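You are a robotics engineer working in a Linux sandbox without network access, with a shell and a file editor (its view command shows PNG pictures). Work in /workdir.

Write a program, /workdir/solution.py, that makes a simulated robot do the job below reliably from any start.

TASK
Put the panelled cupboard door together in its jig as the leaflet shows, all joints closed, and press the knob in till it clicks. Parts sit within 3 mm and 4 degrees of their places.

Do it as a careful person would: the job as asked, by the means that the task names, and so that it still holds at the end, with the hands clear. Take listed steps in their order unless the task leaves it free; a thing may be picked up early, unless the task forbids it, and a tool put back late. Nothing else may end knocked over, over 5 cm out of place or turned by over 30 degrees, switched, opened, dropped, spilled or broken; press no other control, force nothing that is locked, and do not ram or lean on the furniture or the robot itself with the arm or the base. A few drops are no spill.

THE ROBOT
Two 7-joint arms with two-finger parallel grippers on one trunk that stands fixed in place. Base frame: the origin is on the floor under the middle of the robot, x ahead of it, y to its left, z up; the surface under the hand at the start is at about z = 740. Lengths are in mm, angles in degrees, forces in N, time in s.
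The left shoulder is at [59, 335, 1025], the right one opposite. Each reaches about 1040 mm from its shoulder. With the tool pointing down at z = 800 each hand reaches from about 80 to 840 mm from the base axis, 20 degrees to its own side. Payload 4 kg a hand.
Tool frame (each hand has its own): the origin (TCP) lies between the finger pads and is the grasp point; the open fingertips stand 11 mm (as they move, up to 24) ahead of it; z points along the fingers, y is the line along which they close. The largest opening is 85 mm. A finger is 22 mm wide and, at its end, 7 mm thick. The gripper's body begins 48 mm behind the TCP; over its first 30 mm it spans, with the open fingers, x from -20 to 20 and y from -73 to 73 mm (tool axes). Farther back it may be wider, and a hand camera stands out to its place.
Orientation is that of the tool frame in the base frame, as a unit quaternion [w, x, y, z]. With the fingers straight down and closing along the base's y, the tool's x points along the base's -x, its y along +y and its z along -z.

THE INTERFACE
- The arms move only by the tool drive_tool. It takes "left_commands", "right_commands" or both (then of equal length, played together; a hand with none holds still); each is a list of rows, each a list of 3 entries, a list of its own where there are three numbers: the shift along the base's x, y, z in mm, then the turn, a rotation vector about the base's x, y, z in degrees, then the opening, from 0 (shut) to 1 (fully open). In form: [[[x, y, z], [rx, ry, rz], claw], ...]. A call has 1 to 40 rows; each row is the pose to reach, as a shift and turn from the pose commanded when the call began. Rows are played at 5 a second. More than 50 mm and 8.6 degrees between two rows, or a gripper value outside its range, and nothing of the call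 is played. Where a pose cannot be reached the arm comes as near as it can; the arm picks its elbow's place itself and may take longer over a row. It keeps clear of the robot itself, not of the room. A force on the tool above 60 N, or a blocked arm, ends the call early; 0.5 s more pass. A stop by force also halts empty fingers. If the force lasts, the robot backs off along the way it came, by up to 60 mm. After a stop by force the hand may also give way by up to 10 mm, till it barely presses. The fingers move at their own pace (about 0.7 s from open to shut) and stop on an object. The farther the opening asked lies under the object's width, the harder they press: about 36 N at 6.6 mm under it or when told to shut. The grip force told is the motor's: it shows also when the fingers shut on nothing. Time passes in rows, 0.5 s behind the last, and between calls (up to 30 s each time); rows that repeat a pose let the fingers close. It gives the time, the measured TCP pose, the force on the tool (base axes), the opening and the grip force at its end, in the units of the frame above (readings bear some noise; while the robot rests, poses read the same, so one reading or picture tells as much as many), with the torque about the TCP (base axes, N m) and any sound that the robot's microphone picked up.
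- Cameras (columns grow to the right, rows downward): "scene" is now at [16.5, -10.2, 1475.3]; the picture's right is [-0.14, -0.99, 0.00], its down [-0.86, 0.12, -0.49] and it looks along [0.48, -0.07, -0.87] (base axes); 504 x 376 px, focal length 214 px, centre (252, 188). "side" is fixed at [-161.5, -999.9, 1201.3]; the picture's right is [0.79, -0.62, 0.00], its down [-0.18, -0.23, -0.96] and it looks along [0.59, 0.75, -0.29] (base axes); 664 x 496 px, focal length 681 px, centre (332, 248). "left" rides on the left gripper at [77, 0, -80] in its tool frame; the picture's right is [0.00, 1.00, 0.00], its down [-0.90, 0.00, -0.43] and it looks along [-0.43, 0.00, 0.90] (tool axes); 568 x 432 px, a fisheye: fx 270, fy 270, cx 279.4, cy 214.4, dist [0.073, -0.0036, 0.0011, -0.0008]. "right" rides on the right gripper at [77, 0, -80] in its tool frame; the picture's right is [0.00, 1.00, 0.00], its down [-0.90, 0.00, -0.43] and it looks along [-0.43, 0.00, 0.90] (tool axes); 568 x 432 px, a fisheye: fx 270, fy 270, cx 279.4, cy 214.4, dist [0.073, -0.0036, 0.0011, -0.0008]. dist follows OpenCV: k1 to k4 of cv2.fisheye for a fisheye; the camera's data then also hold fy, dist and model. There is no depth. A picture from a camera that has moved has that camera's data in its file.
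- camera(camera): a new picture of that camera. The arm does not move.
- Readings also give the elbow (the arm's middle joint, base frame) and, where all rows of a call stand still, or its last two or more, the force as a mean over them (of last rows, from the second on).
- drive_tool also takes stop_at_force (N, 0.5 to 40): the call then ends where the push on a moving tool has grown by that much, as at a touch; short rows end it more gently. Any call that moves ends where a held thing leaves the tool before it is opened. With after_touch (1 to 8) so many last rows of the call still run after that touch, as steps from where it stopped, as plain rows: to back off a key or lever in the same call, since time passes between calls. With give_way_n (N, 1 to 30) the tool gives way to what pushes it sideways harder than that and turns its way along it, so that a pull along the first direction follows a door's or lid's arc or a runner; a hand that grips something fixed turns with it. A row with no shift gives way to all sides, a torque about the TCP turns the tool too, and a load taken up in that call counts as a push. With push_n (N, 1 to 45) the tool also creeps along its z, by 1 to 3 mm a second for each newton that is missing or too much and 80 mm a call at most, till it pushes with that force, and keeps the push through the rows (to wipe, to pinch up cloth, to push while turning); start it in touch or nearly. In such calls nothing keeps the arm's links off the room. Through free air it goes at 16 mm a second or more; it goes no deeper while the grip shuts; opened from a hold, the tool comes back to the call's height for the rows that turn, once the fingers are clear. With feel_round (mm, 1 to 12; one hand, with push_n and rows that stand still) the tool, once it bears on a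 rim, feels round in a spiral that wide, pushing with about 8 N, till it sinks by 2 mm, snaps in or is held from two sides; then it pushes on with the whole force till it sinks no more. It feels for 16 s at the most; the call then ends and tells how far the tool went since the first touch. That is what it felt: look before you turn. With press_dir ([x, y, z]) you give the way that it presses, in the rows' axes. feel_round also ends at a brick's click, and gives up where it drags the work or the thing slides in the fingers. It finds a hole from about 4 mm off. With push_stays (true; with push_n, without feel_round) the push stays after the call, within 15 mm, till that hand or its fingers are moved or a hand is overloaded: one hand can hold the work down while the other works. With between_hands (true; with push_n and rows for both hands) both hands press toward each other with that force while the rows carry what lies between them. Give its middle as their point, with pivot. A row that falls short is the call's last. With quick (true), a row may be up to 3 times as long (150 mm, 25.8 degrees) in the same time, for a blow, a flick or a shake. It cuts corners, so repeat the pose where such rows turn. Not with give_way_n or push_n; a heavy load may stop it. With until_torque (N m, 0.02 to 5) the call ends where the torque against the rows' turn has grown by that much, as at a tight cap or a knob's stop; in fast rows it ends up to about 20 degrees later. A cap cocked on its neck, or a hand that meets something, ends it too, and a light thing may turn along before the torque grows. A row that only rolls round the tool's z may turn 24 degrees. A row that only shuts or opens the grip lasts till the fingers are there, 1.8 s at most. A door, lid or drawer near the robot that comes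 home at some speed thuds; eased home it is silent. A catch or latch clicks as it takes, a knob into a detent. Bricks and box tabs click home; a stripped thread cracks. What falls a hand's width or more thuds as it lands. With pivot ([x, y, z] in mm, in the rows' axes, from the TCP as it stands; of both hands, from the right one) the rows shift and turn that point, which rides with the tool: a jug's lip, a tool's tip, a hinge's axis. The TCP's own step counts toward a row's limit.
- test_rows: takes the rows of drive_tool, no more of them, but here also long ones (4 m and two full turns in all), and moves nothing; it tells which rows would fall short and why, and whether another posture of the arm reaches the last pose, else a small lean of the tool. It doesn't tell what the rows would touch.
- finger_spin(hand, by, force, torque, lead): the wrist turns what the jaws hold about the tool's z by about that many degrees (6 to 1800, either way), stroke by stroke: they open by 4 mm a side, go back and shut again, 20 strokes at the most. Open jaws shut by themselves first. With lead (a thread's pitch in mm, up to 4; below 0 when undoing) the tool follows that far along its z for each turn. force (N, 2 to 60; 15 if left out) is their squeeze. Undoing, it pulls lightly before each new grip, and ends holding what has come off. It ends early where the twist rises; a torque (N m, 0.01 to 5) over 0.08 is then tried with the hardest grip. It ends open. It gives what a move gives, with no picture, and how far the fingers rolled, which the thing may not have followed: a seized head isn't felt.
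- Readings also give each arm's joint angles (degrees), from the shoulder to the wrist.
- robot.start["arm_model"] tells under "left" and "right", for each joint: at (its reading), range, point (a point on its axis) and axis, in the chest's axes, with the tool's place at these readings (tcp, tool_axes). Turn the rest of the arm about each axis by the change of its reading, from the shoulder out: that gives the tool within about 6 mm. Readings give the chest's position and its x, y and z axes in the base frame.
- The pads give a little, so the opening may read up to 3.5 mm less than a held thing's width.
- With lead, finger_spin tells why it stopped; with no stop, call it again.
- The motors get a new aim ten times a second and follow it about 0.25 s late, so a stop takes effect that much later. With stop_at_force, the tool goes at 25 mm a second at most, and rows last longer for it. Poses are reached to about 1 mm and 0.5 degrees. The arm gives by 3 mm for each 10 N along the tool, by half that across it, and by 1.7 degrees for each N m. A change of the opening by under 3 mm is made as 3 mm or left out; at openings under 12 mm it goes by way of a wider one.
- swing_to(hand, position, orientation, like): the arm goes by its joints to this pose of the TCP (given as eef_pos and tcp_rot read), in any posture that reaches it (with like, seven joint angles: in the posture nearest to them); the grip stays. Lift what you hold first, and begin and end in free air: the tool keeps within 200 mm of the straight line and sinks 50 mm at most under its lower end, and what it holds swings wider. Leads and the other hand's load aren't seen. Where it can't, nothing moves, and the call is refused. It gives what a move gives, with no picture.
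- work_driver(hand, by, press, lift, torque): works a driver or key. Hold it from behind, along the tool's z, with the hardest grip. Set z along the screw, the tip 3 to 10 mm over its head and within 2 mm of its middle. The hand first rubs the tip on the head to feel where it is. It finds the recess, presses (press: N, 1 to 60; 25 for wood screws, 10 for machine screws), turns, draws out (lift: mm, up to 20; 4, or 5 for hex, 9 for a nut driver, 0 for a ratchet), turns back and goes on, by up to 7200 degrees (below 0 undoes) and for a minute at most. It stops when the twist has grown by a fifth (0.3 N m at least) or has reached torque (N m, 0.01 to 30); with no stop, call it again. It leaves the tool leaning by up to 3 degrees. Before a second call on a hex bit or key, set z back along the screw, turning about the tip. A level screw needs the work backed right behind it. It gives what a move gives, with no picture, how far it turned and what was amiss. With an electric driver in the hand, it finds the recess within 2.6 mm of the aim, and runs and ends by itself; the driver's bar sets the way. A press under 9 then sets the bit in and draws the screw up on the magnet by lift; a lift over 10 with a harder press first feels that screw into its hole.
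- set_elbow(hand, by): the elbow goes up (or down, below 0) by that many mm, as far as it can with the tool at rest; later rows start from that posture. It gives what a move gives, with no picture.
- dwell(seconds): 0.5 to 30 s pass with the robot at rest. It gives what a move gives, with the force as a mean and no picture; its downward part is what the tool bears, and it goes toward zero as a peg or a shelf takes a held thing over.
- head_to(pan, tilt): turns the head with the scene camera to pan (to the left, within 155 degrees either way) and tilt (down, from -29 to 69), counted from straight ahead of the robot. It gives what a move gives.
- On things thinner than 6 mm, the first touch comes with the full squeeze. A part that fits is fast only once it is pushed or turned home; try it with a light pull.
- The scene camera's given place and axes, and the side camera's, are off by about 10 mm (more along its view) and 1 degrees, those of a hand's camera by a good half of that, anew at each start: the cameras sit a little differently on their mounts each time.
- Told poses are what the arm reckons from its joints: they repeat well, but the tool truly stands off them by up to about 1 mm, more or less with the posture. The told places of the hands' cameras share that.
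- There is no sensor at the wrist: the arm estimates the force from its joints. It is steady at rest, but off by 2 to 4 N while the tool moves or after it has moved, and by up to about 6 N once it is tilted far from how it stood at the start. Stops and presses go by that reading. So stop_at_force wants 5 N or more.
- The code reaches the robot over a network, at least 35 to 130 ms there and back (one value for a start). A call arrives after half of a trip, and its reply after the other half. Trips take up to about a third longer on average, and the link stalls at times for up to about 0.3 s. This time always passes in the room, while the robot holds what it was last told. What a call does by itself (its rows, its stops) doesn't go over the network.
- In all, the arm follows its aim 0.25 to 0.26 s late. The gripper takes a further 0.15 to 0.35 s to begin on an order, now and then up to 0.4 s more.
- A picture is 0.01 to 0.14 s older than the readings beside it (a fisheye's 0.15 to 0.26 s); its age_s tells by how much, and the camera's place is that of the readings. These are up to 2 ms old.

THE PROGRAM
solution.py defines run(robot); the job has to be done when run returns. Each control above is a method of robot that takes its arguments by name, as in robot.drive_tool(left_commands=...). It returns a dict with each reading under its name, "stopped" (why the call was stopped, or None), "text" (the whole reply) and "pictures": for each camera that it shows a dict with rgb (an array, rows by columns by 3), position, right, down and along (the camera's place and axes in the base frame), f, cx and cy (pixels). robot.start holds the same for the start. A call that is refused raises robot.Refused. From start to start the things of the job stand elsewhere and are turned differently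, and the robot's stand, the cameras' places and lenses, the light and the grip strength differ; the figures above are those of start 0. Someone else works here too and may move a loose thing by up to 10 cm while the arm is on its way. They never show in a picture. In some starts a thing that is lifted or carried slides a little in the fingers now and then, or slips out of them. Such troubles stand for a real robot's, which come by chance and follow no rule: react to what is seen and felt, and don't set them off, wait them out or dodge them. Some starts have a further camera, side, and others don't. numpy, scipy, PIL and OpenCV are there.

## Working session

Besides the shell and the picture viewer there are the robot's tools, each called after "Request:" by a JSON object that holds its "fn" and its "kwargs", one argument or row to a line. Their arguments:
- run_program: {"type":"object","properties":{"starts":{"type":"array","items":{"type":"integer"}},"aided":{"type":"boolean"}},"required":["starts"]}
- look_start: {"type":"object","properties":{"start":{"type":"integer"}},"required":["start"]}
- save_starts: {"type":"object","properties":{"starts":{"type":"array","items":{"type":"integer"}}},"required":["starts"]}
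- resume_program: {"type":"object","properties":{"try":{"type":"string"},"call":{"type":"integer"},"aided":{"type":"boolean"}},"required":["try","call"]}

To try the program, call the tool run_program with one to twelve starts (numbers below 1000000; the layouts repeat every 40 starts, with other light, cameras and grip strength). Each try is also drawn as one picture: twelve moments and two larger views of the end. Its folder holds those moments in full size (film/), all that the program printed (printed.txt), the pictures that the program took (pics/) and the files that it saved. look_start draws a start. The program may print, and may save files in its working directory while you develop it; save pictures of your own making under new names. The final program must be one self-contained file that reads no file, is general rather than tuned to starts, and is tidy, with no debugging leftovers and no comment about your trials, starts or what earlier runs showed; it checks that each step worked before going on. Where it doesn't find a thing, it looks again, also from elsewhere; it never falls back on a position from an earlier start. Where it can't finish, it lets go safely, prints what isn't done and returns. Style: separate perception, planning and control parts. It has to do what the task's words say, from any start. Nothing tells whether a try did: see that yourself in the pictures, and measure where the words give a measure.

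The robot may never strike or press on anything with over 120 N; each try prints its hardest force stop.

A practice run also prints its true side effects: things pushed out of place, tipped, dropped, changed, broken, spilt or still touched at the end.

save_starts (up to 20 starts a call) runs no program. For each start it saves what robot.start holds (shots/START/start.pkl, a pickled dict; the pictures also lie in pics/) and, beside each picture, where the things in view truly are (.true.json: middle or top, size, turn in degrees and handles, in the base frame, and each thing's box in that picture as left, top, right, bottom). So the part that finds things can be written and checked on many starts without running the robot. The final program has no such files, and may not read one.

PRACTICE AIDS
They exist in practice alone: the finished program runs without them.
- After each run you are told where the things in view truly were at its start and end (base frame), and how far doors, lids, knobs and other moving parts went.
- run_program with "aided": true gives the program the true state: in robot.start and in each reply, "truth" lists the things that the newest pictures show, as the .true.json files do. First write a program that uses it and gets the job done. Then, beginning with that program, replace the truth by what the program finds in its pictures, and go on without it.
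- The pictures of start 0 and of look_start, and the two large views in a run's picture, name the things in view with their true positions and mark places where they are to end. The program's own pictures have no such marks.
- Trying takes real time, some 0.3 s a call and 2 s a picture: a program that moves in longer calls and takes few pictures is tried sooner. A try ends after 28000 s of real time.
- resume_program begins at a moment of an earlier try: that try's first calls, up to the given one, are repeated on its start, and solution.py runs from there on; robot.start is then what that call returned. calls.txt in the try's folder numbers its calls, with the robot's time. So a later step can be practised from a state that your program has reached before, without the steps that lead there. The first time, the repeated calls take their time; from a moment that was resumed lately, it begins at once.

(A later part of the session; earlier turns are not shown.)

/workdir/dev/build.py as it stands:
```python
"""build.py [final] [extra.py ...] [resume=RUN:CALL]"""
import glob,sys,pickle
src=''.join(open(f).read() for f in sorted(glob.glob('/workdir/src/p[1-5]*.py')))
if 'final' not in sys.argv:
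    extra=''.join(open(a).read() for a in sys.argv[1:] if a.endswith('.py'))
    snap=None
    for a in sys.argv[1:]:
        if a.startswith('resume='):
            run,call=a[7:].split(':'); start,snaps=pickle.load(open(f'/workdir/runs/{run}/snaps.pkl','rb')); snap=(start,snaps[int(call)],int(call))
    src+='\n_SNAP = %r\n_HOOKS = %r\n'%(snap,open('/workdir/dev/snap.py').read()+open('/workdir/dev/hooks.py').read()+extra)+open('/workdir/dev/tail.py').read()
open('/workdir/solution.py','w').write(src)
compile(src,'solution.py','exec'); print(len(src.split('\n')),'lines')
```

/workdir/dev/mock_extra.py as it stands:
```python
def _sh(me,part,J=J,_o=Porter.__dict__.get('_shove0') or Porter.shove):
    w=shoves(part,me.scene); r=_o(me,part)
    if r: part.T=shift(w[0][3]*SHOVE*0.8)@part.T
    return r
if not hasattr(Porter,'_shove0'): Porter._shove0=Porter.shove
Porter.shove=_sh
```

```bash
cd /workdir; cat src/p4_control.py; cat dev/hooks.py; cat dev/tail.py; cat dev/snap.py
```

```text
# =============================================================================
# Control
# =============================================================================

class Refusal(Trouble):
    """The robot would not make a move."""


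class Slip(Trouble):
    """A part has left the fingers."""


class Rig:
    """The robot's two hands and their latest readings."""

    def __init__(self, robot):
        self.robot = robot
        self.hands = {side: Hand(self, side) for side in (LEFT, RIGHT)}
        self.at_rest, self.clicks = False, 0
        self.read(robot.start)
        chest = pose(np.transpose(robot.start["chest axes"]), robot.start["chest position"])
        for hand in self.hands.values():
            hand.chain, hand.aim = Chain(robot.start["arm_model"][hand.name], chest, hand.T), hand.T

    def read(self, reply):
        for hand in self.hands.values():
            hand.read(reply)

    def call(self, control, **arguments):
        try:
            reply = getattr(self.robot, control)(**arguments)
        except self.robot.Refused as refusal:
            raise Refusal(f"{control} was refused: {refusal}") from refusal
        if "left_eef_pos" in reply:
            self.read(reply)
            self.at_rest = control == "dwell"
            self.clicks += any(sound in str(reply.get("heard")) for sound in ("click", "snap"))
        return reply

    def rest(self):
        if not self.at_rest:
            self.call("dwell", seconds=0.5)


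def limb(start, end, radius):
    return obstacle("hand", frame(X + 0.01 * Y, end - start, start), span(radius), span(radius),
                    (-radius / 2, np.linalg.norm(end - start) + radius / 2))


class Hand:
    """One arm with its gripper and camera, and the part that it holds.

    T is the tool's pose as read, aim the pose last asked of it, held the load's pose in the tool.
    """

    def __init__(self, rig, side):
        self.rig, self.side, self.name = rig, side, "left" if side == LEFT else "right"
        self.lens, self.claw = Lens(), 1.0
        self.chain = self.aim = self.load = self.grip = self.held = None

    @property
    def other(self):
        return self.rig.hands[-self.side]

    @property
    def free(self):
        return self.claw > 0

    def read(self, reply):
        w, x, y, z = reply[self.name + "_tcp_rot"]
        self.T = pose(Rotation.from_quat([x, y, z, w]).as_matrix(), reply[self.name + "_eef_pos"])
        self.gap = min(reply[self.name + "_finger_gap"], FULL_GAP)
        self.force = np.array(reply[self.name + "_contact_force"], float)
        self.joints = np.array(reply[self.name + "_joint angles"], float)
        self.elbow = np.array(reply[self.name + "_elbow"], float)
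        if self.load:
            self.load.T = self.T @ self.held

    def gripper(self, T, own_view=False):
        return Body("hand", T, hand_shape(round(self.gap), own_view))

    def bodies(self, own_view=False):
        return [self.gripper(self.T, own_view), limb(wrists(self.T), self.elbow, 46),
                limb(self.elbow, shoulder(self.side), 48)]

    def boxes(self):
        """The gripper and its load, in the tool's frame."""
        return Boxes([self.gripper(np.eye(4))] + ([self.load.at(self.held)] if self.load else []))

    def tool_for(self, T):
        """The tool pose that puts the held part at T."""
        return T @ inv(self.held)

    def look(self):
        self.rig.rest()
        picture = self.rig.call("camera", camera=self.name)["pictures"][self.name]
        return View(picture, self.lens, self.bodies(own_view=True) + self.other.bodies())

    # ---- Moves ----

    def rows(self, poses):
        steps = [step_between(self.aim, T) for T in poses]
        return {self.name + "_commands": [[move.tolist(), spin.tolist(), self.claw] for move, spin in steps]}

    def reaches(self, poses):
        return "fall short" not in self.rig.call("test_rows", **self.rows(poses))["text"]

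    def move(self, goal, control, **arguments):
        """Call a control that takes this hand to a goal; tells why it stopped early, if it did."""
        stopped = self.rig.call(control, **arguments)["stopped"]
        if stopped and "stop_at_force" in arguments:
            way = step_between(self.aim, goal)[0]
            share = step_between(self.aim, self.T)[0] @ way / (way @ way + 1e-9)
            self.aim = between(self.aim, goal, [share])[0]
        else:
            self.aim = self.T if stopped or distance(self.T, goal)[0] > 15 else goal
        if self.load and self.gap < 2:
            part, self.load = self.load, None
            raise Slip(f"the {part.kind} slipped out of the {self.name} hand")
        return stopped

    def play(self, poses, **options):
        return self.move(poses[-1], "drive_tool", **self.rows(poses), **options)

    def check_arrival(self, stopped, goal):
        length, angle = distance(self.T, goal)
        if stopped or length > 8 or angle > 4:
            raise Trouble(f"the {self.name} hand did not get through ({stopped or 'it fell short'})")

    def go(self, goal):
        """Go straight through free air."""
        self.check_arrival(self.play(along_path([self.aim, goal], 25, 5)), goal)

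    def go_by(self, vector):
        self.go(shift(vector) @ self.aim)

    def back_off(self):
        self.go_by(-RETREAT * self.aim[:3, 2])

    def swing(self, goal, posture):
        """Go to a pose by the joints; tells whether the robot would."""
        x, y, z, w = Rotation.from_matrix(goal[:3, :3]).as_quat().tolist()
        try:
            stopped = self.move(goal, "swing_to", hand=self.name, position=goal[:3, 3].tolist(),
                                orientation=[w, x, y, z], like=posture.tolist())
        except Refusal:
            return False
        self.check_arrival(stopped, goal)
        return True

    def feel(self, goal, force=8.0):
        """Go straight toward a pose till the push has grown by this force; tells whether it has."""
        rows = along_path([self.aim, goal], 4.0, 2.0)
        return any(self.play(piece, stop_at_force=force) for piece in np.array_split(rows, -(-len(rows) // 40)))

    def ease_to(self, goal, force=10.0):
        """Go to a pose by feel; tells whether the way was free.  The force is coarse, so one stop is not believed."""
        return any(not self.feel(goal, force) or distance(self.T, goal)[0] < 3 for _ in range(2))

    def press_till_click(self, way, most=28.0):
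        """Push on step by step, while the other hand holds its place against it, till a click or this force."""
        holder, clicks = self.other, self.rig.clicks
        stand, start, force, aim = holder.T, self.T, self.force, holder.aim
        for _ in range(24):
            strayed = step_between(start, self.T)[0]
            goal = shift(1.5 * way - 0.7 * (strayed - way * (strayed @ way))) @ self.aim
            stopped = self.with_other(goal, shift(np.clip(step_between(holder.T, stand)[0], -3, 3)) @ holder.aim)
            if stopped or self.rig.clicks > clicks or (force - self.force) @ way > most or self.gap < 2:
                break
        self.with_other(self.T, aim)

    def with_other(self, goal, others_goal):
        """Make a short step with both hands at once."""
        stopped = self.rig.call("drive_tool", **self.rows([goal] * 3), **self.other.rows([others_goal] * 3))["stopped"]
        self.aim, self.other.aim = (self.T, self.other.T) if stopped else (goal, others_goal)
        return stopped

    # ---- Fingers ----

    def open(self, gap):
        self.load = None
        if not (self.free and abs(gap - self.gap) < 3):
            self.claw = float(min(gap, FULL_GAP) / FULL_GAP)
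            self.play([self.aim] * 4)

    def shut(self, width):
        """Shut the fingers; tells whether they stopped on something this wide."""
        self.claw = 0.0
        self.play([self.aim] * 5)
        return -4.0 < self.gap - width < 2.5

    def let_go(self):
        self.open(release_gap(self.grip))
        self.back_off()

    def carry(self, part, grip):
        """From now on the part rides with this hand, centred and squared up by the pads."""
        held = inv(self.T) @ part.T @ grip.T
        squared = frame(np.cross(Y, held[:3, 2]), held[:3, 2] * (1, 0, 1), held[:3, 3] * (1, 0, 1))
        self.load, self.grip, self.held = part, grip, squared @ inv(grip.T)
        part.T = self.T @ self.held


class Pilot:
    """Takes the hands through free air, clear of the scene and of each other."""

    def __init__(self, rig, scene):
        self.rig, self.scene, self.random = rig, scene, np.random.default_rng(0)

    def try_travel(self, hand, goal, then=(), later=None, persist=False):
        """Go to the goal, if there is a clear way, in a posture that reaches the further poses and suits a later one."""
        carried, other, laden = hand.boxes(), hand.other.bodies(), hand.load is not None
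        fixed = Boxes(self.scene.obstacles(hand.load) + other + TRUNK)
        if clearance(goal, carried, fixed)[0] < 1:
            return False
        if hand.other.free and clearance([goal, *then], carried, Boxes(other)).min() < 20:
            return False
        gate = way_out(hand.side, goal, carried, fixed)
        choices = best_postures(hand.side, [gate, goal, *then], hand.joints, laden, later)
        airway = Airway(hand.chain, carried, fixed, laden, self.random)
        choices = [q for q in choices if airway.clear(q[None], lambda tools: -20)[0]][:4]
        out = way_out(hand.side, hand.aim, carried, fixed)
        if choices and out is not hand.aim and hand.reaches([out]):
            hand.go(out)
        brinks = [self.scene.jig.position[0] - BRINK + 70, None] if laden else [None]
        attempts = [(posture, brink, 12) for brink in brinks for posture in choices]
        for posture, brink, rounds in attempts + [(posture, None, 150) for posture in choices[:2 * persist]]:
            stops = airway.find(hand.joints, posture, brink, rounds)
            if stops and self.fly(hand, airway, stops, gate) and (gate is goal and not then or hand.reaches([goal, *then])):
                if gate is not goal:
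                    hand.go(goal)
                return True
        return False

    def fly(self, hand, airway, stops, goal, halvings=2):
        """Swing through the postures to the goal; a swing that is too wide, or refused with a load, is halved."""
        for a, b in zip(stops, stops[1:]):
            T = goal if b is stops[-1] else hand.chain.forward(b[None])[0][0]
            if airway.bulges(a, b):
                arrived = self.fly(hand, airway, [a, halfway(a, b), b], T, halvings)
            else:
                arrived = hand.swing(T, b) or airway.laden and halvings and self.fly(
                    hand, airway, [a, halfway(a, b), b], T, halvings - 1)
            if not arrived:
                return False
        return True

    def reach(self, hand, goal, then=(), later=None):
        """As try_travel; failing that, with the other hand out of the way, and an empty one by way of home."""
        if self.try_travel(hand, goal, then, later):
            return True
        if hand.other.free:
            self.park(hand.other)
        return (self.try_travel(hand, goal, then, later, persist=True)
                or not hand.load and self.park(hand) and self.try_travel(hand, goal, then, later))

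    def travel(self, hand, goal, then=()):
        if not self.reach(hand, goal, then):
            raise Trouble(f"the {hand.name} hand finds no way to {goal[:3, 3].round()}")

    def approach(self, ways, gap, start_of):
        """Bring a free hand to the start of the first of these (cost, side, tool pose, ...) ways that it gets to."""
        tried = []
        for _, side, tool, *rest in ways:
            if len(tried) < 5 and all(side != other or distance(tool, T)[1] > 22 for other, T in tried):
                tried.append((side, tool))
                hand = self.rig.hands[side]
                hand.open(gap)
                if self.reach(hand, start_of(tool), [tool]):
                    return hand, tool, *rest
        raise Trouble("no hand gets to its place")

    def park(self, hand):
        return distance(hand.T, home(hand.side))[0] < 20 or self.try_travel(hand, home(hand.side), persist=True)

    def view_of(self, points, toward, away, hands=None, cone=40, reserved=()):
        """A list with one view of the points from about this direction and distance; empty if none is had.

        Whichever free hand is best placed takes it; it stays clear of the reserved bodies.
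        """
        posts = []
        for hand in [hand for hand in hands or self.rig.hands.values() if hand.free]:
            busy = [] if hand.other.free else hand.other.bodies()
            fixed = Boxes(self.scene.obstacles() + busy + list(reserved) + TRUNK)
            posts += [(cost, hand.side, T) for cost, T in viewpoints(
                hand.side, hand.T, points, toward, away, self.scene.things() + busy[:1], fixed, cone)]
        for _, side, T in sorted(posts, key=lambda post: post[0])[:6]:
            hand = self.rig.hands[side]
            hand.open(FULL_GAP)
            if self.try_travel(hand, T) or hand.other.free and self.park(hand.other) and self.try_travel(hand, T):
                return [hand.look()]
        return []
_FR=[None]
_wrap(_G,'fit',before=lambda v,f,*a,**k: _FR.__setitem__(0,f))
_wrap(_G,'calibrate',lambda r,s,v,j,l: dlog('calibrate %.2f'%r,len(v),j.position,_rv(j.T),[x.mount for x in l]))
_wrap(Scout,'take_stock',lambda r,s,me,*a: [dlog('  stock',b.kind,b.position,b.T[:3,0],b.T[:3,1]) for b in me.scene.loose]+[dlog('  clutter',[(b.position[:2].round().tolist(),b.shape.boxes[0,1].round().tolist()) for b in me.scene.clutter])])
_wrap(_G,'groove_depth',lambda r,s,*a: dlog('  groove %.2f'%r))
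_wrap(_G,'likeliest',lambda r,s,v,g,t,*a: g[0][0].kind=='knob' and dlog('  likeliest',g[0][0].kind,r.position if r else None))
_wrap(Joiner,'install',before=lambda me,pl: dlog('INSTALL',pl[0].slot.name,'%.1f'%pl[0].cost))
_wrap(Porter,'lay_down',before=lambda me,h,g: dlog('LAY',h.load.kind,g[:3,3],g[:3,0]))
_wrap(Porter,'hand_over',before=lambda me,h,p: dlog('HANDOVER',p.meeting[:3,3],p.meeting[:3,0],p.pick.grip.T[:3,3],p.grip.T[:3,3]))
_wrap(Scout,'measure_load',before=lambda me,h,*a,**k: h.held.copy(),after=lambda r,s,me,h,v,*a,**k: dlog('  load',len(v),'moved(tool)',(h.held@inv(s))[:3,3],_rv(h.held@inv(s)),'match %.2f %.2f'%(_FR[0][0].match,_FR[0][0].proof),_FR[0][0].count,'err',_FR[0][0].error[:3],'cam',[np.abs(x.offset[:3]).max().round(1).item() for x in v],'rest',[round(f.match,2) for f in _FR[0][1:]]))
_wrap(Scout,'check_place',before=lambda me,p,v: p.T.copy(),after=lambda r,s,me,p,v: dlog('  place',*step_between(s,p.T),'match %.2f'%_FR[0][0].match,_FR[0][0].count))
_wrap(Hand,'feel',before=lambda h,*a: h.T.copy(),after=lambda r,s,h,g,*a: dlog('  feel',h.name,a,r,'went',h.T[:3,3]-s[:3,3],'left',g[:3,3]-h.T[:3,3],'F',h.force))
_wrap(Fitter,'short_of_seat',after=lambda r,*a: dlog('  short %.2f'%r))
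_wrap(Trouble,'__init__',before=lambda me,*a: dlog('TROUBLE',*a,'(last fit %.2f %d)'%(_FR[0][0].match,_FR[0][0].count) if _FR[0] else ''))
_wrap(Pilot,'try_travel',after=lambda r,s,me,h,g,*a,**k: r or dlog('  no way',h.name,h.T[:3,3].round(),g[:3,3].round(),g[:3,2]))
_wrap(Pilot,'view_of',after=lambda r,s,me,p,t,*a,**k: dlog('  post',r and unit(r[0].T[:3,3]-np.atleast_2d(p).mean(0)),unit(t)))
def _sw(r,s,h,g,q):
    e=np.abs(h.joints-q).max()
    if e>15: dlog('  swing off',h.name,q.round(),h.joints.round())
_wrap(Hand,'swing',after=_sw)
_wrap(Porter,'take',before=lambda me,p,o: dlog('TAKE',p.kind,p.position,o[0][0].side,'cost %.1f'%o[0][0].cost,'toolz',o[0][0].tool(p)[:3,2],'w %.0f'%o[0][0].grip.width,'open %.0f'%o[0][0].opening,'rough'*o[0][0].grip.rough),after=lambda r,s,me,p,o: dlog('  taken option',[x[0] for x in o].index(r),'gap',me.rig.hands[r.side].gap,me.rig.hands[r.side].joints.round()))
_wrap(Scout,'looks_home',after=lambda r,s,me,v,p,sl: dlog('  looks_home',r,_FR[0][0].value,'%.2f'%_FR[0][0].match,_FR[0][0].count))
_wrap(Closer,'close',after=lambda r,s,me,p,sl,v: dlog('CLOSED',sl.name))
_wrap(Closer,'push',before=lambda me,p,sl: dlog('PUSH',sl.name))
_wrap(Hand,'shut',after=lambda r,s,h,w: dlog('  shut',h.name,'%.1f'%w,h.gap,h.force))
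_wrap(Hand,'with_other',after=lambda r,s,h,*a: dlog('  press',h.T[:3,3],h.force,h.other.T[:3,3],h.other.force))

_wrap(Porter,'shove',before=lambda me,p: dlog('SHOVE',p.kind,p.position))
_wrap(Pilot,'approach',after=lambda r,s,*a: dlog('  approach',r[0].name,r[1][:3,3],r[1][:3,2],r[1][:3,1],*r[2:]))
_wrap(_G,'find_stray',after=lambda r,s,v,k,p,*a: dlog('STRAY',k,p[:2],r and (r.position,r.T[2,:3])))


# ---------------- dev only ----------------
import pickle as _pk, time as _time, traceback as _tb, os as _os, functools as _ft
np.set_printoptions(precision=2, suppress=True, linewidth=200)
_LOG = []
_N = [0]
_REC = []
_SNAPS = {}
def _ncalls(): return (_SNAP[2] if _SNAP else 0) + sum(not isinstance(t[2], tuple) for t in _REC[0].tape)
def dlog(*a):
    _LOG.append('[%3d] ' % _N[0] + ' '.join(str(x) for x in a))
    if _os.environ.get('ECHO'): print(_LOG[-1])
class _Rec:
    def __init__(s, robot):
        s._r = robot; s.first = robot.start; s.start = _SNAP[0] if _SNAP else robot.start; s.Refused = robot.Refused; s.tape = []; _REC[:] = [s]
    def __getattr__(s, name):
        def f(**kw):
            _N[0] += 1
            try: rep = getattr(s._r, name)(**kw)
            except s.Refused as e:
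                s.tape.append((name, kw, ('refused', str(e)))); dlog('REFUSED', name, e); raise
            s.tape.append((name, kw, rep))
            if rep.get('stopped') and 'as was asked' not in rep['stopped']: dlog('  STOPPED:', rep['stopped'][:200])
            if name == 'test_rows' and 'short' in rep['text']: dlog('  oracle:', rep['text'][:170])
            if rep.get('heard'): dlog('  SOUND', rep['heard'])
            return rep
        return f
def _rv(T): return Rotation.from_matrix(T[:3, :3]).as_rotvec(degrees=True)
def _wrap(owner, name, after=None, before=None):
    g = owner if isinstance(owner, dict) else None
    old = g[name] if g is not None else getattr(owner, name)
    @_ft.wraps(old)
    def new(*a, **k):
        st = before(*a, **k) if before else None
        r = old(*a, **k)
        if after: after(r, st, *a, **k)
        return r
    if g is not None: g[name] = new
    else: setattr(owner, name, new)
_G = globals()
exec(_HOOKS)
_JOINER = []
_wrap(Joiner, '__init__', after=lambda r, s, me, *a: _JOINER.append(me))
def _snap(*a, **k):
    if not any(h.load for h in _JOINER[-1].rig.hands.values()) and _ncalls() not in _SNAPS: _SNAPS[_ncalls()] = _snapshot(_JOINER[-1]); dlog('  snap', _ncalls())
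if not _os.environ.get('REPLAY'):
    _wrap(Joiner, 'advance', before=_snap); _wrap(Scout, 'take_stock', before=_snap)
if _SNAP:
    def _resume(me):
        me.rig.read(_REC[0].first); _restore(me.rig, me.scene, _SNAP[1])
        if '_after_resume' in _G: _after_resume(_JOINER[-1])
    Scout.get_bearings = _resume
def _plain(v):
    if isinstance(v, dict): return {k: _plain(x) for k, x in v.items() if k not in ('pictures', 'text')}
    if isinstance(v, (list, tuple)): return [_plain(x) for x in v]
    return v.tolist() if hasattr(v, 'tolist') else v
_run = run
def run(robot):
    rec = _Rec(robot); t0 = _time.process_time()
    try: _run(rec)
    except BaseException as e:
        if not isinstance(e, StopIteration): print(_tb.format_exc()[-1200:])
        dlog(_tb.format_exc())
        if _os.environ.get('ECHO'): raise
    finally:
        if not _os.environ.get('REPLAY'):
            dlog('cpu', round(_time.process_time() - t0), 'clock', [t[2]['clock'] for t in rec.tape if isinstance(t[2], dict) and 'clock' in t[2]][-1:], 'pics', sum(t[0] == 'camera' for t in rec.tape))
            open('log.txt', 'w').write('\n'.join(_LOG) + '\n')
            _pk.dump((rec.first, rec.tape), open('tape.pkl', 'wb')); _pk.dump((_plain(rec.start), _SNAPS), open('snaps.pkl', 'wb'))
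def _snapshot(J):
    sc = J.scene
    B = lambda b: b and (b.kind, b.T.tolist(), None if b.kind in SHAPES else b.shape.boxes.tolist())
    return dict(jig=B(sc.jig), rack=B(sc.rack), furniture=[B(b) for b in sc.furniture], clutter=[B(b) for b in sc.clutter],
                loose=[B(b) for b in sc.loose], door={n: B(b) for n, b in sc.door.items()},
                hands={s: (h.lens.mount.tolist(), h.lens.gains.tolist(), h.claw, h.aim.tolist()) for s, h in J.rig.hands.items()})
def _restore(rig, sc, S):
    B = lambda b: b and Body(b[0], np.array(b[1]), b[2] and Shape([block(*zip(*x)) for x in b[2]], has_edges=False))
    sc.jig, sc.rack = B(S['jig']), B(S['rack'])
    for k in ('furniture', 'clutter', 'loose'): setattr(sc, k, [B(b) for b in S[k]])
    sc.door = {n: B(b) for n, b in S['door'].items()}
    for s, (m, g, c, a) in S['hands'].items():
        h = rig.hands[s]; h.lens.mount, h.lens.gains, h.claw, h.aim = np.array(m), np.array(g, np.float32), c, np.array(a)
```

```bash
cd /workdir; python dev/build.py; cat dev/mock.py | head -80; cp -r src src_v3; (nohup python dev/mock.py "range(40)" > /tmp/mock_all.txt 2>&1 &)
```

```text
2820 lines
"""Kinematic dry run of planning and control on true layouts (no pictures)."""
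import sys, os, pickle, time
os.environ['REPLAY']='1'; os.environ['OMP_NUM_THREADS']='1'; os.environ['OPENBLAS_NUM_THREADS']='1'
exec(compile(open('/workdir/solution.py').read(),'sol','exec'))
exec('\n'.join(l for l in open('/workdir/dev/dbg.py').read().split('\n') if not l.startswith('for _f in')))
class Fake:
    class Refused(Exception): pass
    def __init__(s,n):
        s.start=pickle.load(open(f'/workdir/shots/{n}/start.pkl','rb')); s.r={k:v for k,v in s.start.items() if k!='pictures'}; s.r['clock']=0; s.width={}; s.swings=0
        s.T={h:qpose(s.start,h) for h in ('left','right')}; s.chain={}
    def reply(s,text=''):
        for h in s.T:
            x,y,z,w=Rotation.from_matrix(s.T[h][:3,:3]).as_quat(); s.r[h+'_eef_pos']=s.T[h][:3,3].tolist(); s.r[h+'_tcp_rot']=[w,x,y,z]
            s.r[h+'_elbow']=s.chain[h].forward(np.array([s.r[h+'_joint angles']]))[1][0]
        return dict(s.r,stopped=None,text=text)
    def follow(s,h,rows):
        q=np.array(s.r[h+'_joint angles']); T0=s.T[h]; T=T0
        for m,r,c in rows:
            T=pose(Rotation.from_rotvec(r,degrees=True).as_matrix()@T0[:3,:3],T0[:3,3]+m)
            if distance(T,T0)[0]<1e-6 and distance(T,T0)[1]<1e-6: continue
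            cost,J=strains(1 if h=='left' else -1,T[None]); d=np.abs(J[0]-q).sum(1)+np.where(np.isfinite(cost[0]),0,1e5)
            if d.min()>=1e5: return None,None
            q=J[0,d.argmin()]
        return T,q
    def drive_tool(s,**k):
        for h in s.T:
            rows=k.get(h+'_commands')
            if rows:
                assert 1<=len(rows)<=40
                T,q=s.follow(h,rows)
                if T is not None: s.T[h]=T; s.r[h+'_joint angles']=q
                s.r[h+'_finger_gap']=rows[-1][2]*85 if rows[-1][2]>0 else s.width[h]
                s.r['clock']+=0.6+0.2*len(rows)
        return dict(s.reply(),heard='snap')
    def test_rows(s,**k):
        h=list(k)[0].split('_')[0]
        return {'text':'ok' if s.follow(h,k[h+'_commands'])[0] is not None else 'rows fall short'}
    def swing_to(s,hand,position,orientation,like):
        w,x,y,z=orientation; s.T[hand]=pose(Rotation.from_quat([x,y,z,w]).as_matrix(),position); s.r[hand+'_joint angles']=like; s.r['clock']+=3.9; s.swings+=1
        return s.reply()
    def dwell(s,seconds): s.r['clock']+=1; return s.reply()
Joiner.ATTEMPTS=1
def dry(n,edit=None):
    _LOG.clear(); _N[0]=0
    F=Fake(n); rec=_Rec(F); J=Joiner(rec); tr=truth_scene(n)
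    if edit: edit(tr)
    for h in J.rig.hands.values(): F.chain[h.name]=h.chain
    def bearings(me):
        for k in ('jig','rack','furniture','clutter','loose'): setattr(me.scene,k,getattr(tr,k))
    Scout.get_bearings=bearings
    Scout.take_stock=lambda me,v=None:None
    Scout.check_place=Scout.measure_load=lambda *a,**k:None
    Hand.look=lambda h:type('V',(),{'T':h.T@CAMERA})
    def looks_home(me,v,p,sl): p.T=me.scene.jig.T@sl.T; return True
    Scout.looks_home=looks_home
    if not hasattr(Hand,'_shut'): Hand._shut=Hand.shut
    def shut(h,w): F.width[h.name]=w; return h._shut(w)
    Hand.shut=shut
    exec(open('/workdir/dev/mock_extra.py').read(),globals(),{'F':F,'J':J}) if os.path.exists('/workdir/dev/mock_extra.py') else None
    t=time.process_time(); err=''
    try: J.work(); J.leave()
    except Trouble as e: err='FAIL '+str(e)
    L='\n'.join(_LOG); open(f'/tmp/mock_{n}.txt','w').write(L)
    print(n,'clock %d'%F.r['clock'],'swings',F.swings,'cpu %d'%(time.process_time()-t),'lays',[l.split('LAY ')[1].split(' [')[0] for l in _LOG if 'LAY' in l],'hand',L.count('HANDOVER'),'noway',L.count('no way'),'nopost',L.count('post []'),'costs',[l.split()[-1] for l in _LOG if 'INSTALL' in l],[l[6:70] for l in _LOG if 'TROUBLE' in l][:3],err,flush=True)
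    return J
if __name__=='__main__':
    for n in eval(sys.argv[1]): dry(n)
```

Request:
{"fn": "run_program", "kwargs": {
  "starts": [41,48,50,51,54,55,56,57,58,59,60,61]
}}

```text
start 41: the program ran to its end; ended at 168 s after 93 calls; force stops 1, the hardest at 66 N; side effects: pd panel is still touched; picture: runs/021_start41/film.png
truly, at the start (base frame, mm): plain oak stile middle [538.0, 342.0, 750.0], turned -7.0 degrees; drilled oak stile middle [630.0, 222.0, 750.0], turned 7.0 degrees; oak end rail middle [508.0, -170.0, 750.0], turned 86.0 degrees; oak end rail middle [380.0, -195.0, 750.0], turned 178.0 degrees; oak double grooved rail middle [457.0, -48.0, 750.0], turned 9.0 degrees; raised ash panel middle [613.0, -265.0, 808.0], turned -90.0 degrees; raised ash panel middle [683.0, -265.0, 808.0], turned -90.0 degrees; turned walnut knob middle [566.0, 140.0, 758.0], turned -119.0 degrees; yellow duster middle [573.0, -447.0, 765.0], its own corners [[450.0, -504.0, 761.0], [402.0, -438.0, 761.0], [698.0, -387.0, 774.0], [745.0, -459.0, 761.0]], 37% lying open; polished walnut board middle [573.0, -447.0, 750.0], turned -90.0 degrees
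truly, at the end (base frame, mm): plain oak stile middle [538.0, 342.0, 750.0], turned -7.0 degrees; drilled oak stile middle [630.0, 222.0, 750.0], turned 7.0 degrees; oak end rail middle [508.0, -170.0, 750.0], turned 86.0 degrees; oak end rail middle [380.0, -195.0, 750.0], turned 178.0 degrees; oak double grooved rail middle [457.0, -48.0, 750.0], turned 9.0 degrees; raised ash panel middle [609.0, -247.0, 808.0], turned -90.0 degrees; raised ash panel middle [683.0, -265.0, 808.0], turned -90.0 degrees; turned walnut knob middle [566.0, 140.0, 758.0], turned -119.0 degrees; yellow duster middle [573.0, -447.0, 765.0], its own corners [[450.0, -504.0, 761.0], [402.0, -438.0, 761.0], [698.0, -387.0, 774.0], [745.0, -459.0, 761.0]], 37% lying open; polished walnut board middle [573.0, -447.0, 750.0], turned -90.0 degrees
Giving up, since the right hand did not get through (it fell short).
The hands could not be cleared, since the right hand did not get through (stopped (right hand): the force on the tool passed its limit at 66 N (the readings are from after the stop); the commanded pose is now the measured one).
Not done: bottom stile, right rail, middle rail, left rail, right panel, left panel, top stile, knob.

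start 48: the program ran to its end; ended at 1408 s after 961 calls; force stops 0; side effects: none; picture: runs/021_start48/film.png
truly, at the start (base frame, mm): plain oak stile middle [640.0, 387.0, 750.0], turned -11.0 degrees; drilled oak stile middle [587.0, 280.0, 750.0], turned -3.0 degrees; oak end rail middle [815.0, 88.0, 750.0], turned 5.0 degrees; oak end rail middle [533.0, -222.0, 750.0], turned 106.0 degrees; oak double grooved rail middle [505.0, 49.0, 750.0], turned 167.0 degrees; raised ash panel middle [663.0, -215.0, 808.0], turned -90.0 degrees; raised ash panel middle [733.0, -215.0, 808.0], turned -90.0 degrees; turned walnut knob middle [594.0, -72.0, 751.0], turned -170.0 degrees; yellow duster middle [623.0, -397.0, 765.0], its own corners [[500.0, -454.0, 761.0], [452.0, -389.0, 761.0], [748.0, -337.0, 774.0], [795.0, -409.0, 761.0]], 37% lying open; polished walnut board middle [623.0, -397.0, 750.0], turned -90.0 degrees
truly, at the end (base frame, mm): plain oak stile middle [668.0, 60.0, 770.0], turned -90.0 degrees; drilled oak stile middle [587.0, 280.0, 750.0], turned -3.0 degrees; oak end rail middle [668.0, 192.0, 843.0], turned -90.0 degrees; oak end rail middle [668.0, 59.0, 843.0], turned -90.0 degrees; oak double grooved rail middle [668.0, -72.0, 843.0], turned 90.0 degrees; raised ash panel middle [668.0, -7.0, 842.0], turned -90.0 degrees; raised ash panel middle [731.0, -57.0, 800.0], turned -90.0 degrees; turned walnut knob middle [473.0, -111.0, 751.0], turned -176.0 degrees; yellow duster middle [623.0, -397.0, 765.0], its own corners [[500.0, -454.0, 761.0], [452.0, -389.0, 761.0], [748.0, -337.0, 774.0], [795.0, -409.0, 761.0]], 37% lying open; polished walnut board middle [623.0, -397.0, 750.0], turned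 -90.0 degrees
Looking again, since the end rail is not where it should be.
Looking again, since the left hand did not get through (stopped in row 1 (left hand): the held thing left the tool; the commanded pose is now the measured one).
Looking again, since the right hand did not get through (stopped in row 2 (right hand): the held thing left the tool; the commanded pose is now the measured one).
Looking again, since the left panel does not go in.
Looking again, since the left panel does not go in.
Looking again, since the right hand did not get through (it fell short).
Looking again, since the panel slipped out of the right hand.
Giving up, since the right hand did not get through (it fell short).
Not done: left panel, top stile, knob.

start 50: the program ran to its end; ended at 1370 s after 847 calls; force stops 1, the hardest at 60 N; side effects: none; picture: runs/021_start50/film.png
truly, at the start (base frame, mm): plain oak stile middle [500.0, 260.0, 750.0], turned 22.0 degrees; drilled oak stile middle [558.0, 137.0, 750.0], turned -6.0 degrees; oak end rail middle [460.0, -178.0, 750.0], turned 118.0 degrees; oak end rail middle [524.0, -338.0, 750.0], turned 3.0 degrees; oak double grooved rail middle [779.0, -101.0, 750.0], turned 1.0 degrees; raised ash panel middle [613.0, -365.0, 808.0], turned -90.0 degrees; raised ash panel middle [683.0, -365.0, 808.0], turned -90.0 degrees; turned walnut knob middle [492.0, -58.0, 751.0], turned 149.0 degrees; yellow duster middle [573.0, -547.0, 765.0], its own corners [[450.0, -604.0, 761.0], [402.0, -538.0, 761.0], [698.0, -487.0, 774.0], [745.0, -559.0, 761.0]], 37% lying open; polished walnut board middle [573.0, -547.0, 750.0], turned -90.0 degrees
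truly, at the end (base frame, mm): plain oak stile middle [618.0, -89.0, 770.0], turned 90.0 degrees; drilled oak stile middle [558.0, 137.0, 750.0], turned -6.0 degrees; oak end rail middle [617.0, 43.0, 843.0], turned -90.0 degrees; oak end rail middle [617.0, -221.0, 843.0], turned 90.0 degrees; oak double grooved rail middle [618.0, -89.0, 843.0], turned -90.0 degrees; raised ash panel middle [613.0, -399.0, 808.0], turned -90.0 degrees; raised ash panel middle [683.0, -366.0, 808.0], turned -90.0 degrees; turned walnut knob middle [492.0, -58.0, 751.0], turned 149.0 degrees; yellow duster middle [573.0, -547.0, 765.0], its own corners [[450.0, -604.0, 761.0], [402.0, -538.0, 761.0], [698.0, -487.0, 774.0], [745.0, -559.0, 761.0]], 37% lying open; polished walnut board middle [573.0, -547.0, 750.0], turned -90.0 degrees
Looking again, since the panel slipped out of the right hand.
Looking again, since the fingers met something at the panel.
Looking again, since the fingers met something at the panel.
Looking again, since the fingers met something at the panel.
Looking again, since the fingers met something at the panel.
Giving up, since the right hand did not get through (stopped (right hand): the force on the tool passed its limit at 60 N (the readings are from after the stop); the commanded pose is now the measured one).
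Not done: right panel, left panel, top stile, knob.

start 51: the program ran to its end; ended at 1268 s after 760 calls; force stops 1, the hardest at 60 N; side effects: none; picture: runs/021_start51/film.png
truly, at the start (base frame, mm): plain oak stile middle [567.0, 331.0, 750.0], turned -8.0 degrees; drilled oak stile middle [565.0, 223.0, 750.0], turned 177.0 degrees; oak end rail middle [431.0, -99.0, 750.0], turned 173.0 degrees; oak end rail middle [430.0, -299.0, 750.0], turned -100.0 degrees; oak double grooved rail middle [448.0, -227.0, 750.0], turned -93.0 degrees; raised ash panel middle [563.0, -265.0, 808.0], turned -90.0 degrees; raised ash panel middle [633.0, -265.0, 808.0], turned -90.0 degrees; turned walnut knob middle [636.0, 4.0, 751.0], turned -93.0 degrees; yellow duster middle [523.0, -447.0, 765.0], its own corners [[400.0, -504.0, 761.0], [352.0, -438.0, 761.0], [648.0, -387.0, 774.0], [695.0, -459.0, 761.0]], 37% lying open; polished walnut board middle [523.0, -447.0, 750.0], turned -90.0 degrees
truly, at the end (base frame, mm): plain oak stile middle [568.0, 10.0, 770.0], turned -90.0 degrees; drilled oak stile middle [568.0, 9.0, 916.0], turned 90.0 degrees; oak end rail middle [568.0, -122.0, 843.0], turned 89.0 degrees; oak end rail middle [569.0, 142.0, 843.0], turned -90.0 degrees; oak double grooved rail middle [568.0, 10.0, 843.0], turned -90.0 degrees; raised ash panel middle [568.0, -57.0, 842.0], turned -91.0 degrees; raised ash panel middle [568.0, 76.0, 842.0], turned -91.0 degrees; turned walnut knob middle [549.0, 75.0, 919.0], turned -90.0 degrees; yellow duster middle [523.0, -447.0, 765.0], its own corners [[400.0, -504.0, 761.0], [352.0, -438.0, 761.0], [648.0, -387.0, 774.0], [695.0, -459.0, 761.0]], 37%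 lying open; polished walnut board middle [523.0, -447.0, 750.0], turned -90.0 degrees
Looking again, since the plain stile slipped out of the left hand.
Looking again, since the right hand did not get through (stopped (right hand): the held thing left the tool; the commanded pose is now the measured one).
Looking again, since the left hand did not get through (stopped (right hand): the held thing left the tool; the commanded pose is now the measured one).
Looking again, since the panel slipped out of the right hand.
Looking again, since the fingers did not shut on the drilled stile.
Looking again, since the left hand did not get through (stopped (left hand): the force on the tool passed its limit at 60 N (the readings are from after the stop); the commanded pose is now the measured one).
The door is together and its knob is in.

start 54: the program ran to its end; ended at 1110 s after 668 calls; force stops 0; side effects: none; picture: runs/021_start54/film.png
truly, at the start (base frame, mm): plain oak stile middle [641.0, 339.0, 750.0], turned -5.0 degrees; drilled oak stile middle [680.0, 253.0, 750.0], turned -5.0 degrees; oak end rail middle [528.0, -63.0, 750.0], turned -70.0 degrees; oak end rail middle [843.0, -285.0, 750.0], turned -175.0 degrees; oak double grooved rail middle [516.0, -196.0, 750.0], turned -73.0 degrees; raised ash panel middle [663.0, -265.0, 808.0], turned -90.0 degrees; raised ash panel middle [733.0, -265.0, 808.0], turned -90.0 degrees; turned walnut knob middle [735.0, -27.0, 751.0], turned 168.0 degrees; yellow duster middle [623.0, -447.0, 765.0], its own corners [[500.0, -504.0, 761.0], [452.0, -439.0, 761.0], [748.0, -387.0, 774.0], [795.0, -459.0, 761.0]], 37% lying open; polished walnut board middle [623.0, -447.0, 750.0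], turned -90.0 degrees
truly, at the end (base frame, mm): plain oak stile middle [668.0, 10.0, 770.0], turned -90.0 degrees; drilled oak stile middle [669.0, 11.0, 916.0], turned 90.0 degrees; oak end rail middle [668.0, -122.0, 843.0], turned 90.0 degrees; oak end rail middle [668.0, 142.0, 843.0], turned -90.0 degrees; oak double grooved rail middle [668.0, 10.0, 843.0], turned 90.0 degrees; raised ash panel middle [668.0, -56.0, 842.0], turned -90.0 degrees; raised ash panel middle [668.0, 76.0, 842.0], turned -90.0 degrees; turned walnut knob middle [649.0, 77.0, 919.0], turned -90.0 degrees; yellow duster middle [623.0, -447.0, 765.0], its own corners [[500.0, -504.0, 761.0], [452.0, -439.0, 761.0], [748.0, -387.0, 774.0], [795.0, -459.0, 761.0]], 37% lying open; polished walnut board middle [623.0, -447.0, 750.0], turned -90.0 degrees
Looking again, since the left hand did not get through (stopped (left hand): the held thing left the tool; the commanded pose is now the measured one).
The door is together and its knob is in.

start 55: the program ran to its end; ended at 898 s after 579 calls; force stops 0; side effects: none; picture: runs/021_start55/film.png
truly, at the start (base frame, mm): plain oak stile middle [608.0, 372.0, 750.0], turned 16.0 degrees; drilled oak stile middle [577.0, 256.0, 750.0], turned -9.0 degrees; oak end rail middle [551.0, -64.0, 750.0], turned 175.0 degrees; oak end rail middle [526.0, -294.0, 750.0], turned -72.0 degrees; oak double grooved rail middle [468.0, -100.0, 750.0], turned -177.0 degrees; raised ash panel middle [663.0, -265.0, 808.0], turned -90.0 degrees; raised ash panel middle [733.0, -265.0, 808.0], turned -90.0 degrees; turned walnut knob middle [605.0, 66.0, 751.0], turned -136.0 degrees; yellow duster middle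 [623.0, -447.0, 765.0], its own corners [[500.0, -504.0, 761.0], [452.0, -438.0, 761.0], [748.0, -387.0, 774.0], [795.0, -459.0, 761.0]], 37% lying open; polished walnut board middle [623.0, -447.0, 750.0], turned -90.0 degrees
truly, at the end (base frame, mm): plain oak stile middle [668.0, 11.0, 770.0], turned 90.0 degrees; drilled oak stile middle [668.0, 10.0, 916.0], turned 90.0 degrees; oak end rail middle [668.0, 143.0, 843.0], turned -90.0 degrees; oak end rail middle [668.0, -121.0, 843.0], turned 90.0 degrees; oak double grooved rail middle [668.0, 10.0, 843.0], turned -90.0 degrees; raised ash panel middle [668.0, -56.0, 842.0], turned -90.0 degrees; raised ash panel middle [668.0, 76.0, 842.0], turned -90.0 degrees; turned walnut knob middle [649.0, 76.0, 919.0], turned -90.0 degrees; yellow duster middle [623.0, -447.0, 765.0], its own corners [[500.0, -504.0, 761.0], [452.0, -438.0, 761.0], [748.0, -387.0, 774.0], [795.0, -459.0, 761.0]], 37% lying open; polished walnut board middle [623.0, -447.0, 750.0], turned -90.0 degrees
The door is together and its knob is in.

start 56: the program ran to its end; ended at 891 s after 553 calls; force stops 0; side effects: none; picture: runs/021_start56/film.png
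truly, at the start (base frame, mm): plain oak stile middle [680.0, 387.0, 750.0], turned -176.0 degrees; drilled oak stile middle [752.0, 232.0, 750.0], turned 168.0 degrees; oak end rail middle [580.0, -103.0, 750.0], turned -95.0 degrees; oak end rail middle [567.0, -308.0, 750.0], turned -79.0 degrees; oak double grooved rail middle [588.0, -205.0, 750.0], turned -82.0 degrees; raised ash panel middle [713.0, -265.0, 808.0], turned -90.0 degrees; raised ash panel middle [783.0, -265.0, 808.0], turned -90.0 degrees; turned walnut knob middle [536.0, 32.0, 751.0], turned 153.0 degrees; yellow duster middle [673.0, -447.0, 765.0], its own corners [[550.0, -504.0, 761.0], [502.0, -438.0, 761.0], [798.0, -387.0, 774.0], [845.0, -459.0, 761.0]], 37% lying open; polished walnut board middle [673.0, -447.0, 750.0], turned -90.0 degrees
truly, at the end (base frame, mm): plain oak stile middle [718.0, 10.0, 770.0], turned 90.0 degrees; drilled oak stile middle [718.0, 10.0, 916.0], turned 90.0 degrees; oak end rail middle [717.0, -122.0, 843.0], turned 89.0 degrees; oak end rail middle [719.0, 142.0, 843.0], turned -91.0 degrees; oak double grooved rail middle [718.0, 10.0, 843.0], turned 90.0 degrees; raised ash panel middle [718.0, -56.0, 842.0], turned -91.0 degrees; raised ash panel middle [718.0, 77.0, 842.0], turned -91.0 degrees; turned walnut knob middle [699.0, 76.0, 919.0], turned -90.0 degrees; yellow duster middle [673.0, -447.0, 765.0], its own corners [[550.0, -504.0, 761.0], [502.0, -438.0, 761.0], [798.0, -387.0, 774.0], [845.0, -459.0, 761.0]], 37% lying open; polished walnut board middle [673.0, -447.0, 750.0], turned -90.0 degrees
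The door is together and its knob is in.

start 57: the program ran to its end; ended at 195 s after 100 calls; force stops 1, the hardest at 60 N; side effects: none; picture: runs/021_start57/film.png
truly, at the start (base frame, mm): plain oak stile middle [559.0, 247.0, 750.0], turned -175.0 degrees; drilled oak stile middle [612.0, 132.0, 750.0], turned -5.0 degrees; oak end rail middle [380.0, -9.0, 750.0], turned -173.0 degrees; oak end rail middle [501.0, -249.0, 750.0], turned 6.0 degrees; oak double grooved rail middle [412.0, -268.0, 750.0], turned -18.0 degrees; raised ash panel middle [613.0, -365.0, 808.0], turned -90.0 degrees; raised ash panel middle [683.0, -365.0, 808.0], turned -90.0 degrees; turned walnut knob middle [764.0, -63.0, 751.0], turned 16.0 degrees; yellow duster middle [573.0, -547.0, 765.0], its own corners [[450.0, -604.0, 761.0], [402.0, -538.0, 761.0], [698.0, -487.0, 774.0], [745.0, -559.0, 761.0]], 37% lying open; polished walnut board middle [573.0, -547.0, 750.0], turned -90.0 degrees
truly, at the end (base frame, mm): plain oak stile middle [559.0, 247.0, 750.0], turned -175.0 degrees; drilled oak stile middle [612.0, 132.0, 750.0], turned -5.0 degrees; oak end rail middle [380.0, -9.0, 750.0], turned -173.0 degrees; oak end rail middle [501.0, -249.0, 750.0], turned 6.0 degrees; oak double grooved rail middle [412.0, -268.0, 750.0], turned -18.0 degrees; raised ash panel middle [615.0, -359.0, 808.0], turned -90.0 degrees; raised ash panel middle [682.0, -365.0, 808.0], turned -90.0 degrees; turned walnut knob middle [764.0, -63.0, 751.0], turned 16.0 degrees; yellow duster middle [573.0, -547.0, 765.0], its own corners [[450.0, -604.0, 761.0], [402.0, -538.0, 761.0], [698.0, -487.0, 774.0], [745.0, -559.0, 761.0]], 37% lying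 open; polished walnut board middle [573.0, -547.0, 750.0], turned -90.0 degrees; leaflet middle [927.0, -40.0, 953.0], turned -90.0 degrees
Giving up, since the right hand did not get through (it fell short).
The hands could not be cleared, since the right hand did not get through (stopped (right hand): the force on the tool passed its limit at 60 N (the readings are from after the stop); the commanded pose is now the measured one).
Not done: bottom stile, right rail, middle rail, left rail, right panel, left panel, top stile, knob.

start 58: the program ran to its end; ended at 788 s after 485 calls; force stops 0; side effects: none; picture: runs/021_start58/film.png
truly, at the start (base frame, mm): plain oak stile middle [499.0, 324.0, 750.0], turned 6.0 degrees; drilled oak stile middle [582.0, 242.0, 750.0], turned 174.0 degrees; oak end rail middle [419.0, -74.0, 750.0], turned 52.0 degrees; oak end rail middle [410.0, -298.0, 750.0], turned -102.0 degrees; oak double grooved rail middle [427.0, -222.0, 750.0], turned -84.0 degrees; raised ash panel middle [563.0, -265.0, 808.0], turned -90.0 degrees; raised ash panel middle [633.0, -265.0, 808.0], turned -90.0 degrees; turned walnut knob middle [509.0, 76.0, 751.0], turned -103.0 degrees; yellow duster middle [523.0, -447.0, 765.0], its own corners [[400.0, -504.0, 761.0], [352.0, -438.0, 761.0], [648.0, -387.0, 774.0], [695.0, -459.0, 761.0]], 37% lying open; polished walnut board middle [523.0, -447.0, 750.0], turned -90.0 degrees; leaflet middle [880.0, 40.0, 953.0], turned -90.0 degrees
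truly, at the end (base frame, mm): plain oak stile middle [568.0, 10.0, 770.0], turned 90.0 degrees; drilled oak stile middle [568.0, 9.0, 916.0], turned 90.0 degrees; oak end rail middle [567.0, -123.0, 843.0], turned 89.0 degrees; oak end rail middle [569.0, 142.0, 843.0], turned -91.0 degrees; oak double grooved rail middle [568.0, 10.0, 843.0], turned -91.0 degrees; raised ash panel middle [568.0, -58.0, 842.0], turned -91.0 degrees; raised ash panel middle [568.0, 76.0, 842.0], turned 89.0 degrees; turned walnut knob middle [549.0, 76.0, 919.0], turned 90.0 degrees; yellow duster middle [523.0, -447.0, 765.0], its own corners [[400.0, -504.0, 761.0], [352.0, -438.0, 761.0], [648.0, -387.0, 774.0], [695.0, -459.0, 761.0]], 37% lying open; polished walnut board middle [523.0, -447.0, 750.0], turned -90.0 degrees
The door is together and its knob is in.

start 59: the program ran to its end; ended at 1630 s after 970 calls; force stops 0; side effects: none; picture: runs/021_start59/film.png
truly, at the start (base frame, mm): plain oak stile middle [704.0, 387.0, 750.0], turned 5.0 degrees; drilled oak stile middle [627.0, 273.0, 750.0], turned 9.0 degrees; oak end rail middle [456.0, -98.0, 750.0], turned 49.0 degrees; oak end rail middle [451.0, -292.0, 750.0], turned -108.0 degrees; oak double grooved rail middle [763.0, -97.0, 750.0], turned -33.0 degrees; raised ash panel middle [613.0, -265.0, 808.0], turned -90.0 degrees; raised ash panel middle [683.0, -265.0, 808.0], turned -90.0 degrees; turned walnut knob middle [421.0, 53.0, 751.0], turned -54.0 degrees; yellow duster middle [573.0, -447.0, 765.0], its own corners [[450.0, -504.0, 761.0], [402.0, -439.0, 761.0], [698.0, -387.0, 774.0], [745.0, -459.0, 761.0]], 37% lying open; polished walnut board middle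 [573.0, -447.0, 750.0], turned -90.0 degrees
truly, at the end (base frame, mm): plain oak stile middle [618.0, 9.0, 770.0], turned -90.0 degrees; drilled oak stile middle [619.0, 9.0, 916.0], turned 90.0 degrees; oak end rail middle [618.0, -123.0, 843.0], turned 90.0 degrees; oak end rail middle [618.0, 141.0, 843.0], turned -90.0 degrees; oak double grooved rail middle [619.0, 9.0, 843.0], turned 90.0 degrees; raised ash panel middle [619.0, 74.0, 842.0], turned -90.0 degrees; raised ash panel middle [619.0, -58.0, 842.0], turned -90.0 degrees; turned walnut knob middle [475.0, 20.0, 761.0], turned 117.0 degrees; yellow duster middle [573.0, -447.0, 765.0], its own corners [[450.0, -504.0, 761.0], [402.0, -439.0, 761.0], [698.0, -387.0, 774.0], [745.0, -459.0, 761.0]], 37% lying open; polished walnut board middle [573.0, -447.0, 750.0], turned -90.0 degrees
Looking again, since the fingers met something at the middle rail.
Looking again, since the drilled stile slipped out of the left hand.
Looking again, since the knob has not clicked home.
Looking again, since no knob can be taken.
Looking again, since no knob can be taken.
Looking again, since no knob can be taken.
Looking again, since no knob can be taken.
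Giving up, since no knob can be taken.
Not done: knob.

start 60: the program ran to its end; ended at 1450 s after 923 calls; force stops 0; side effects: none; picture: runs/021_start60/film.png
truly, at the start (base frame, mm): plain oak stile middle [559.0, 293.0, 750.0], turned 13.0 degrees; drilled oak stile middle [528.0, 180.0, 750.0], turned -1.0 degrees; oak end rail middle [476.0, -198.0, 750.0], turned -91.0 degrees; oak end rail middle [440.0, -97.0, 750.0], turned 46.0 degrees; oak double grooved rail middle [482.0, -319.0, 750.0], turned 130.0 degrees; raised ash panel middle [613.0, -315.0, 808.0], turned -90.0 degrees; raised ash panel middle [683.0, -315.0, 808.0], turned -90.0 degrees; turned walnut knob middle [401.0, 21.0, 751.0], turned 122.0 degrees; yellow duster middle [573.0, -497.0, 765.0], its own corners [[450.0, -554.0, 761.0], [402.0, -488.0, 761.0], [698.0, -437.0, 774.0], [745.0, -509.0, 761.0]], 37% lying open; polished walnut board middle [573.0, -497.0, 750.0], turned -90.0 degrees; leaflet middle [927.0, 9.0, 953.0], turned -90.0 degrees
truly, at the end (base frame, mm): plain oak stile middle [619.0, -40.0, 770.0], turned 90.0 degrees; drilled oak stile middle [619.0, -39.0, 916.0], turned 90.0 degrees; oak end rail middle [619.0, 93.0, 843.0], turned -90.0 degrees; oak end rail middle [619.0, -172.0, 843.0], turned 90.0 degrees; oak double grooved rail middle [619.0, -40.0, 843.0], turned 90.0 degrees; raised ash panel middle [618.0, -106.0, 842.0], turned -90.0 degrees; raised ash panel middle [618.0, 26.0, 842.0], turned 90.0 degrees; turned walnut knob middle [95.0, 210.0, 57.0], turned -115.0 degrees; yellow duster middle [573.0, -497.0, 765.0], its own corners [[450.0, -554.0, 761.0], [402.0, -488.0, 761.0], [698.0, -437.0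, 774.0], [745.0, -509.0, 761.0]], 37% lying open; polished walnut board middle [573.0, -497.0, 750.0], turned -90.0 degrees
Looking again, since the knob has not clicked home.
Looking again, since the knob is not where it should be.
Looking again, since the knob has not clicked home.
Looking again, since no knob can be taken.
Giving up, since the right hand did not get through (it fell short).
Not done: knob.

start 61: the program ran to its end; ended at 1134 s after 730 calls; force stops 0; side effects: none; picture: runs/021_start61/film.png
truly, at the start (base frame, mm): plain oak stile middle [516.0, 397.0, 750.0], turned -21.0 degrees; drilled oak stile middle [736.0, 221.0, 750.0], turned -3.0 degrees; oak end rail middle [524.0, 63.0, 750.0], turned -97.0 degrees; oak end rail middle [514.0, -92.0, 750.0], turned -46.0 degrees; oak double grooved rail middle [756.0, 46.0, 750.0], turned 177.0 degrees; raised ash panel middle [663.0, -265.0, 808.0], turned -90.0 degrees; raised ash panel middle [733.0, -265.0, 808.0], turned -90.0 degrees; turned walnut knob middle [522.0, 166.0, 751.0], turned 122.0 degrees
truly, at the end (base frame, mm): plain oak stile middle [668.0, 9.0, 770.0], turned -90.0 degrees; drilled oak stile middle [669.0, 9.0, 916.0], turned 90.0 degrees; oak end rail middle [669.0, -123.0, 843.0], turned 90.0 degrees; oak end rail middle [669.0, 141.0, 843.0], turned -90.0 degrees; oak double grooved rail middle [669.0, 9.0, 843.0], turned -90.0 degrees; raised ash panel middle [668.0, -56.0, 842.0], turned -90.0 degrees; raised ash panel middle [668.0, 74.0, 842.0], turned -90.0 degrees; turned walnut knob middle [213.0, 57.0, 57.0], turned -28.0 degrees; yellow duster middle [623.0, -447.0, 765.0], its own corners [[500.0, -504.0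, 761.0], [452.0, -439.0, 761.0], [748.0, -387.0, 774.0], [795.0, -459.0, 761.0]], 37% lying open; polished walnut board middle [623.0, -447.0, 750.0], turned -90.0 degrees
Looking again, since the knob has not clicked home.
Looking again, since no knob can be taken.
Looking again, since no knob can be taken.
Looking again, since no knob can be taken.
Looking again, since no knob can be taken.
Giving up, since no knob can be taken.
Not done: knob.
```

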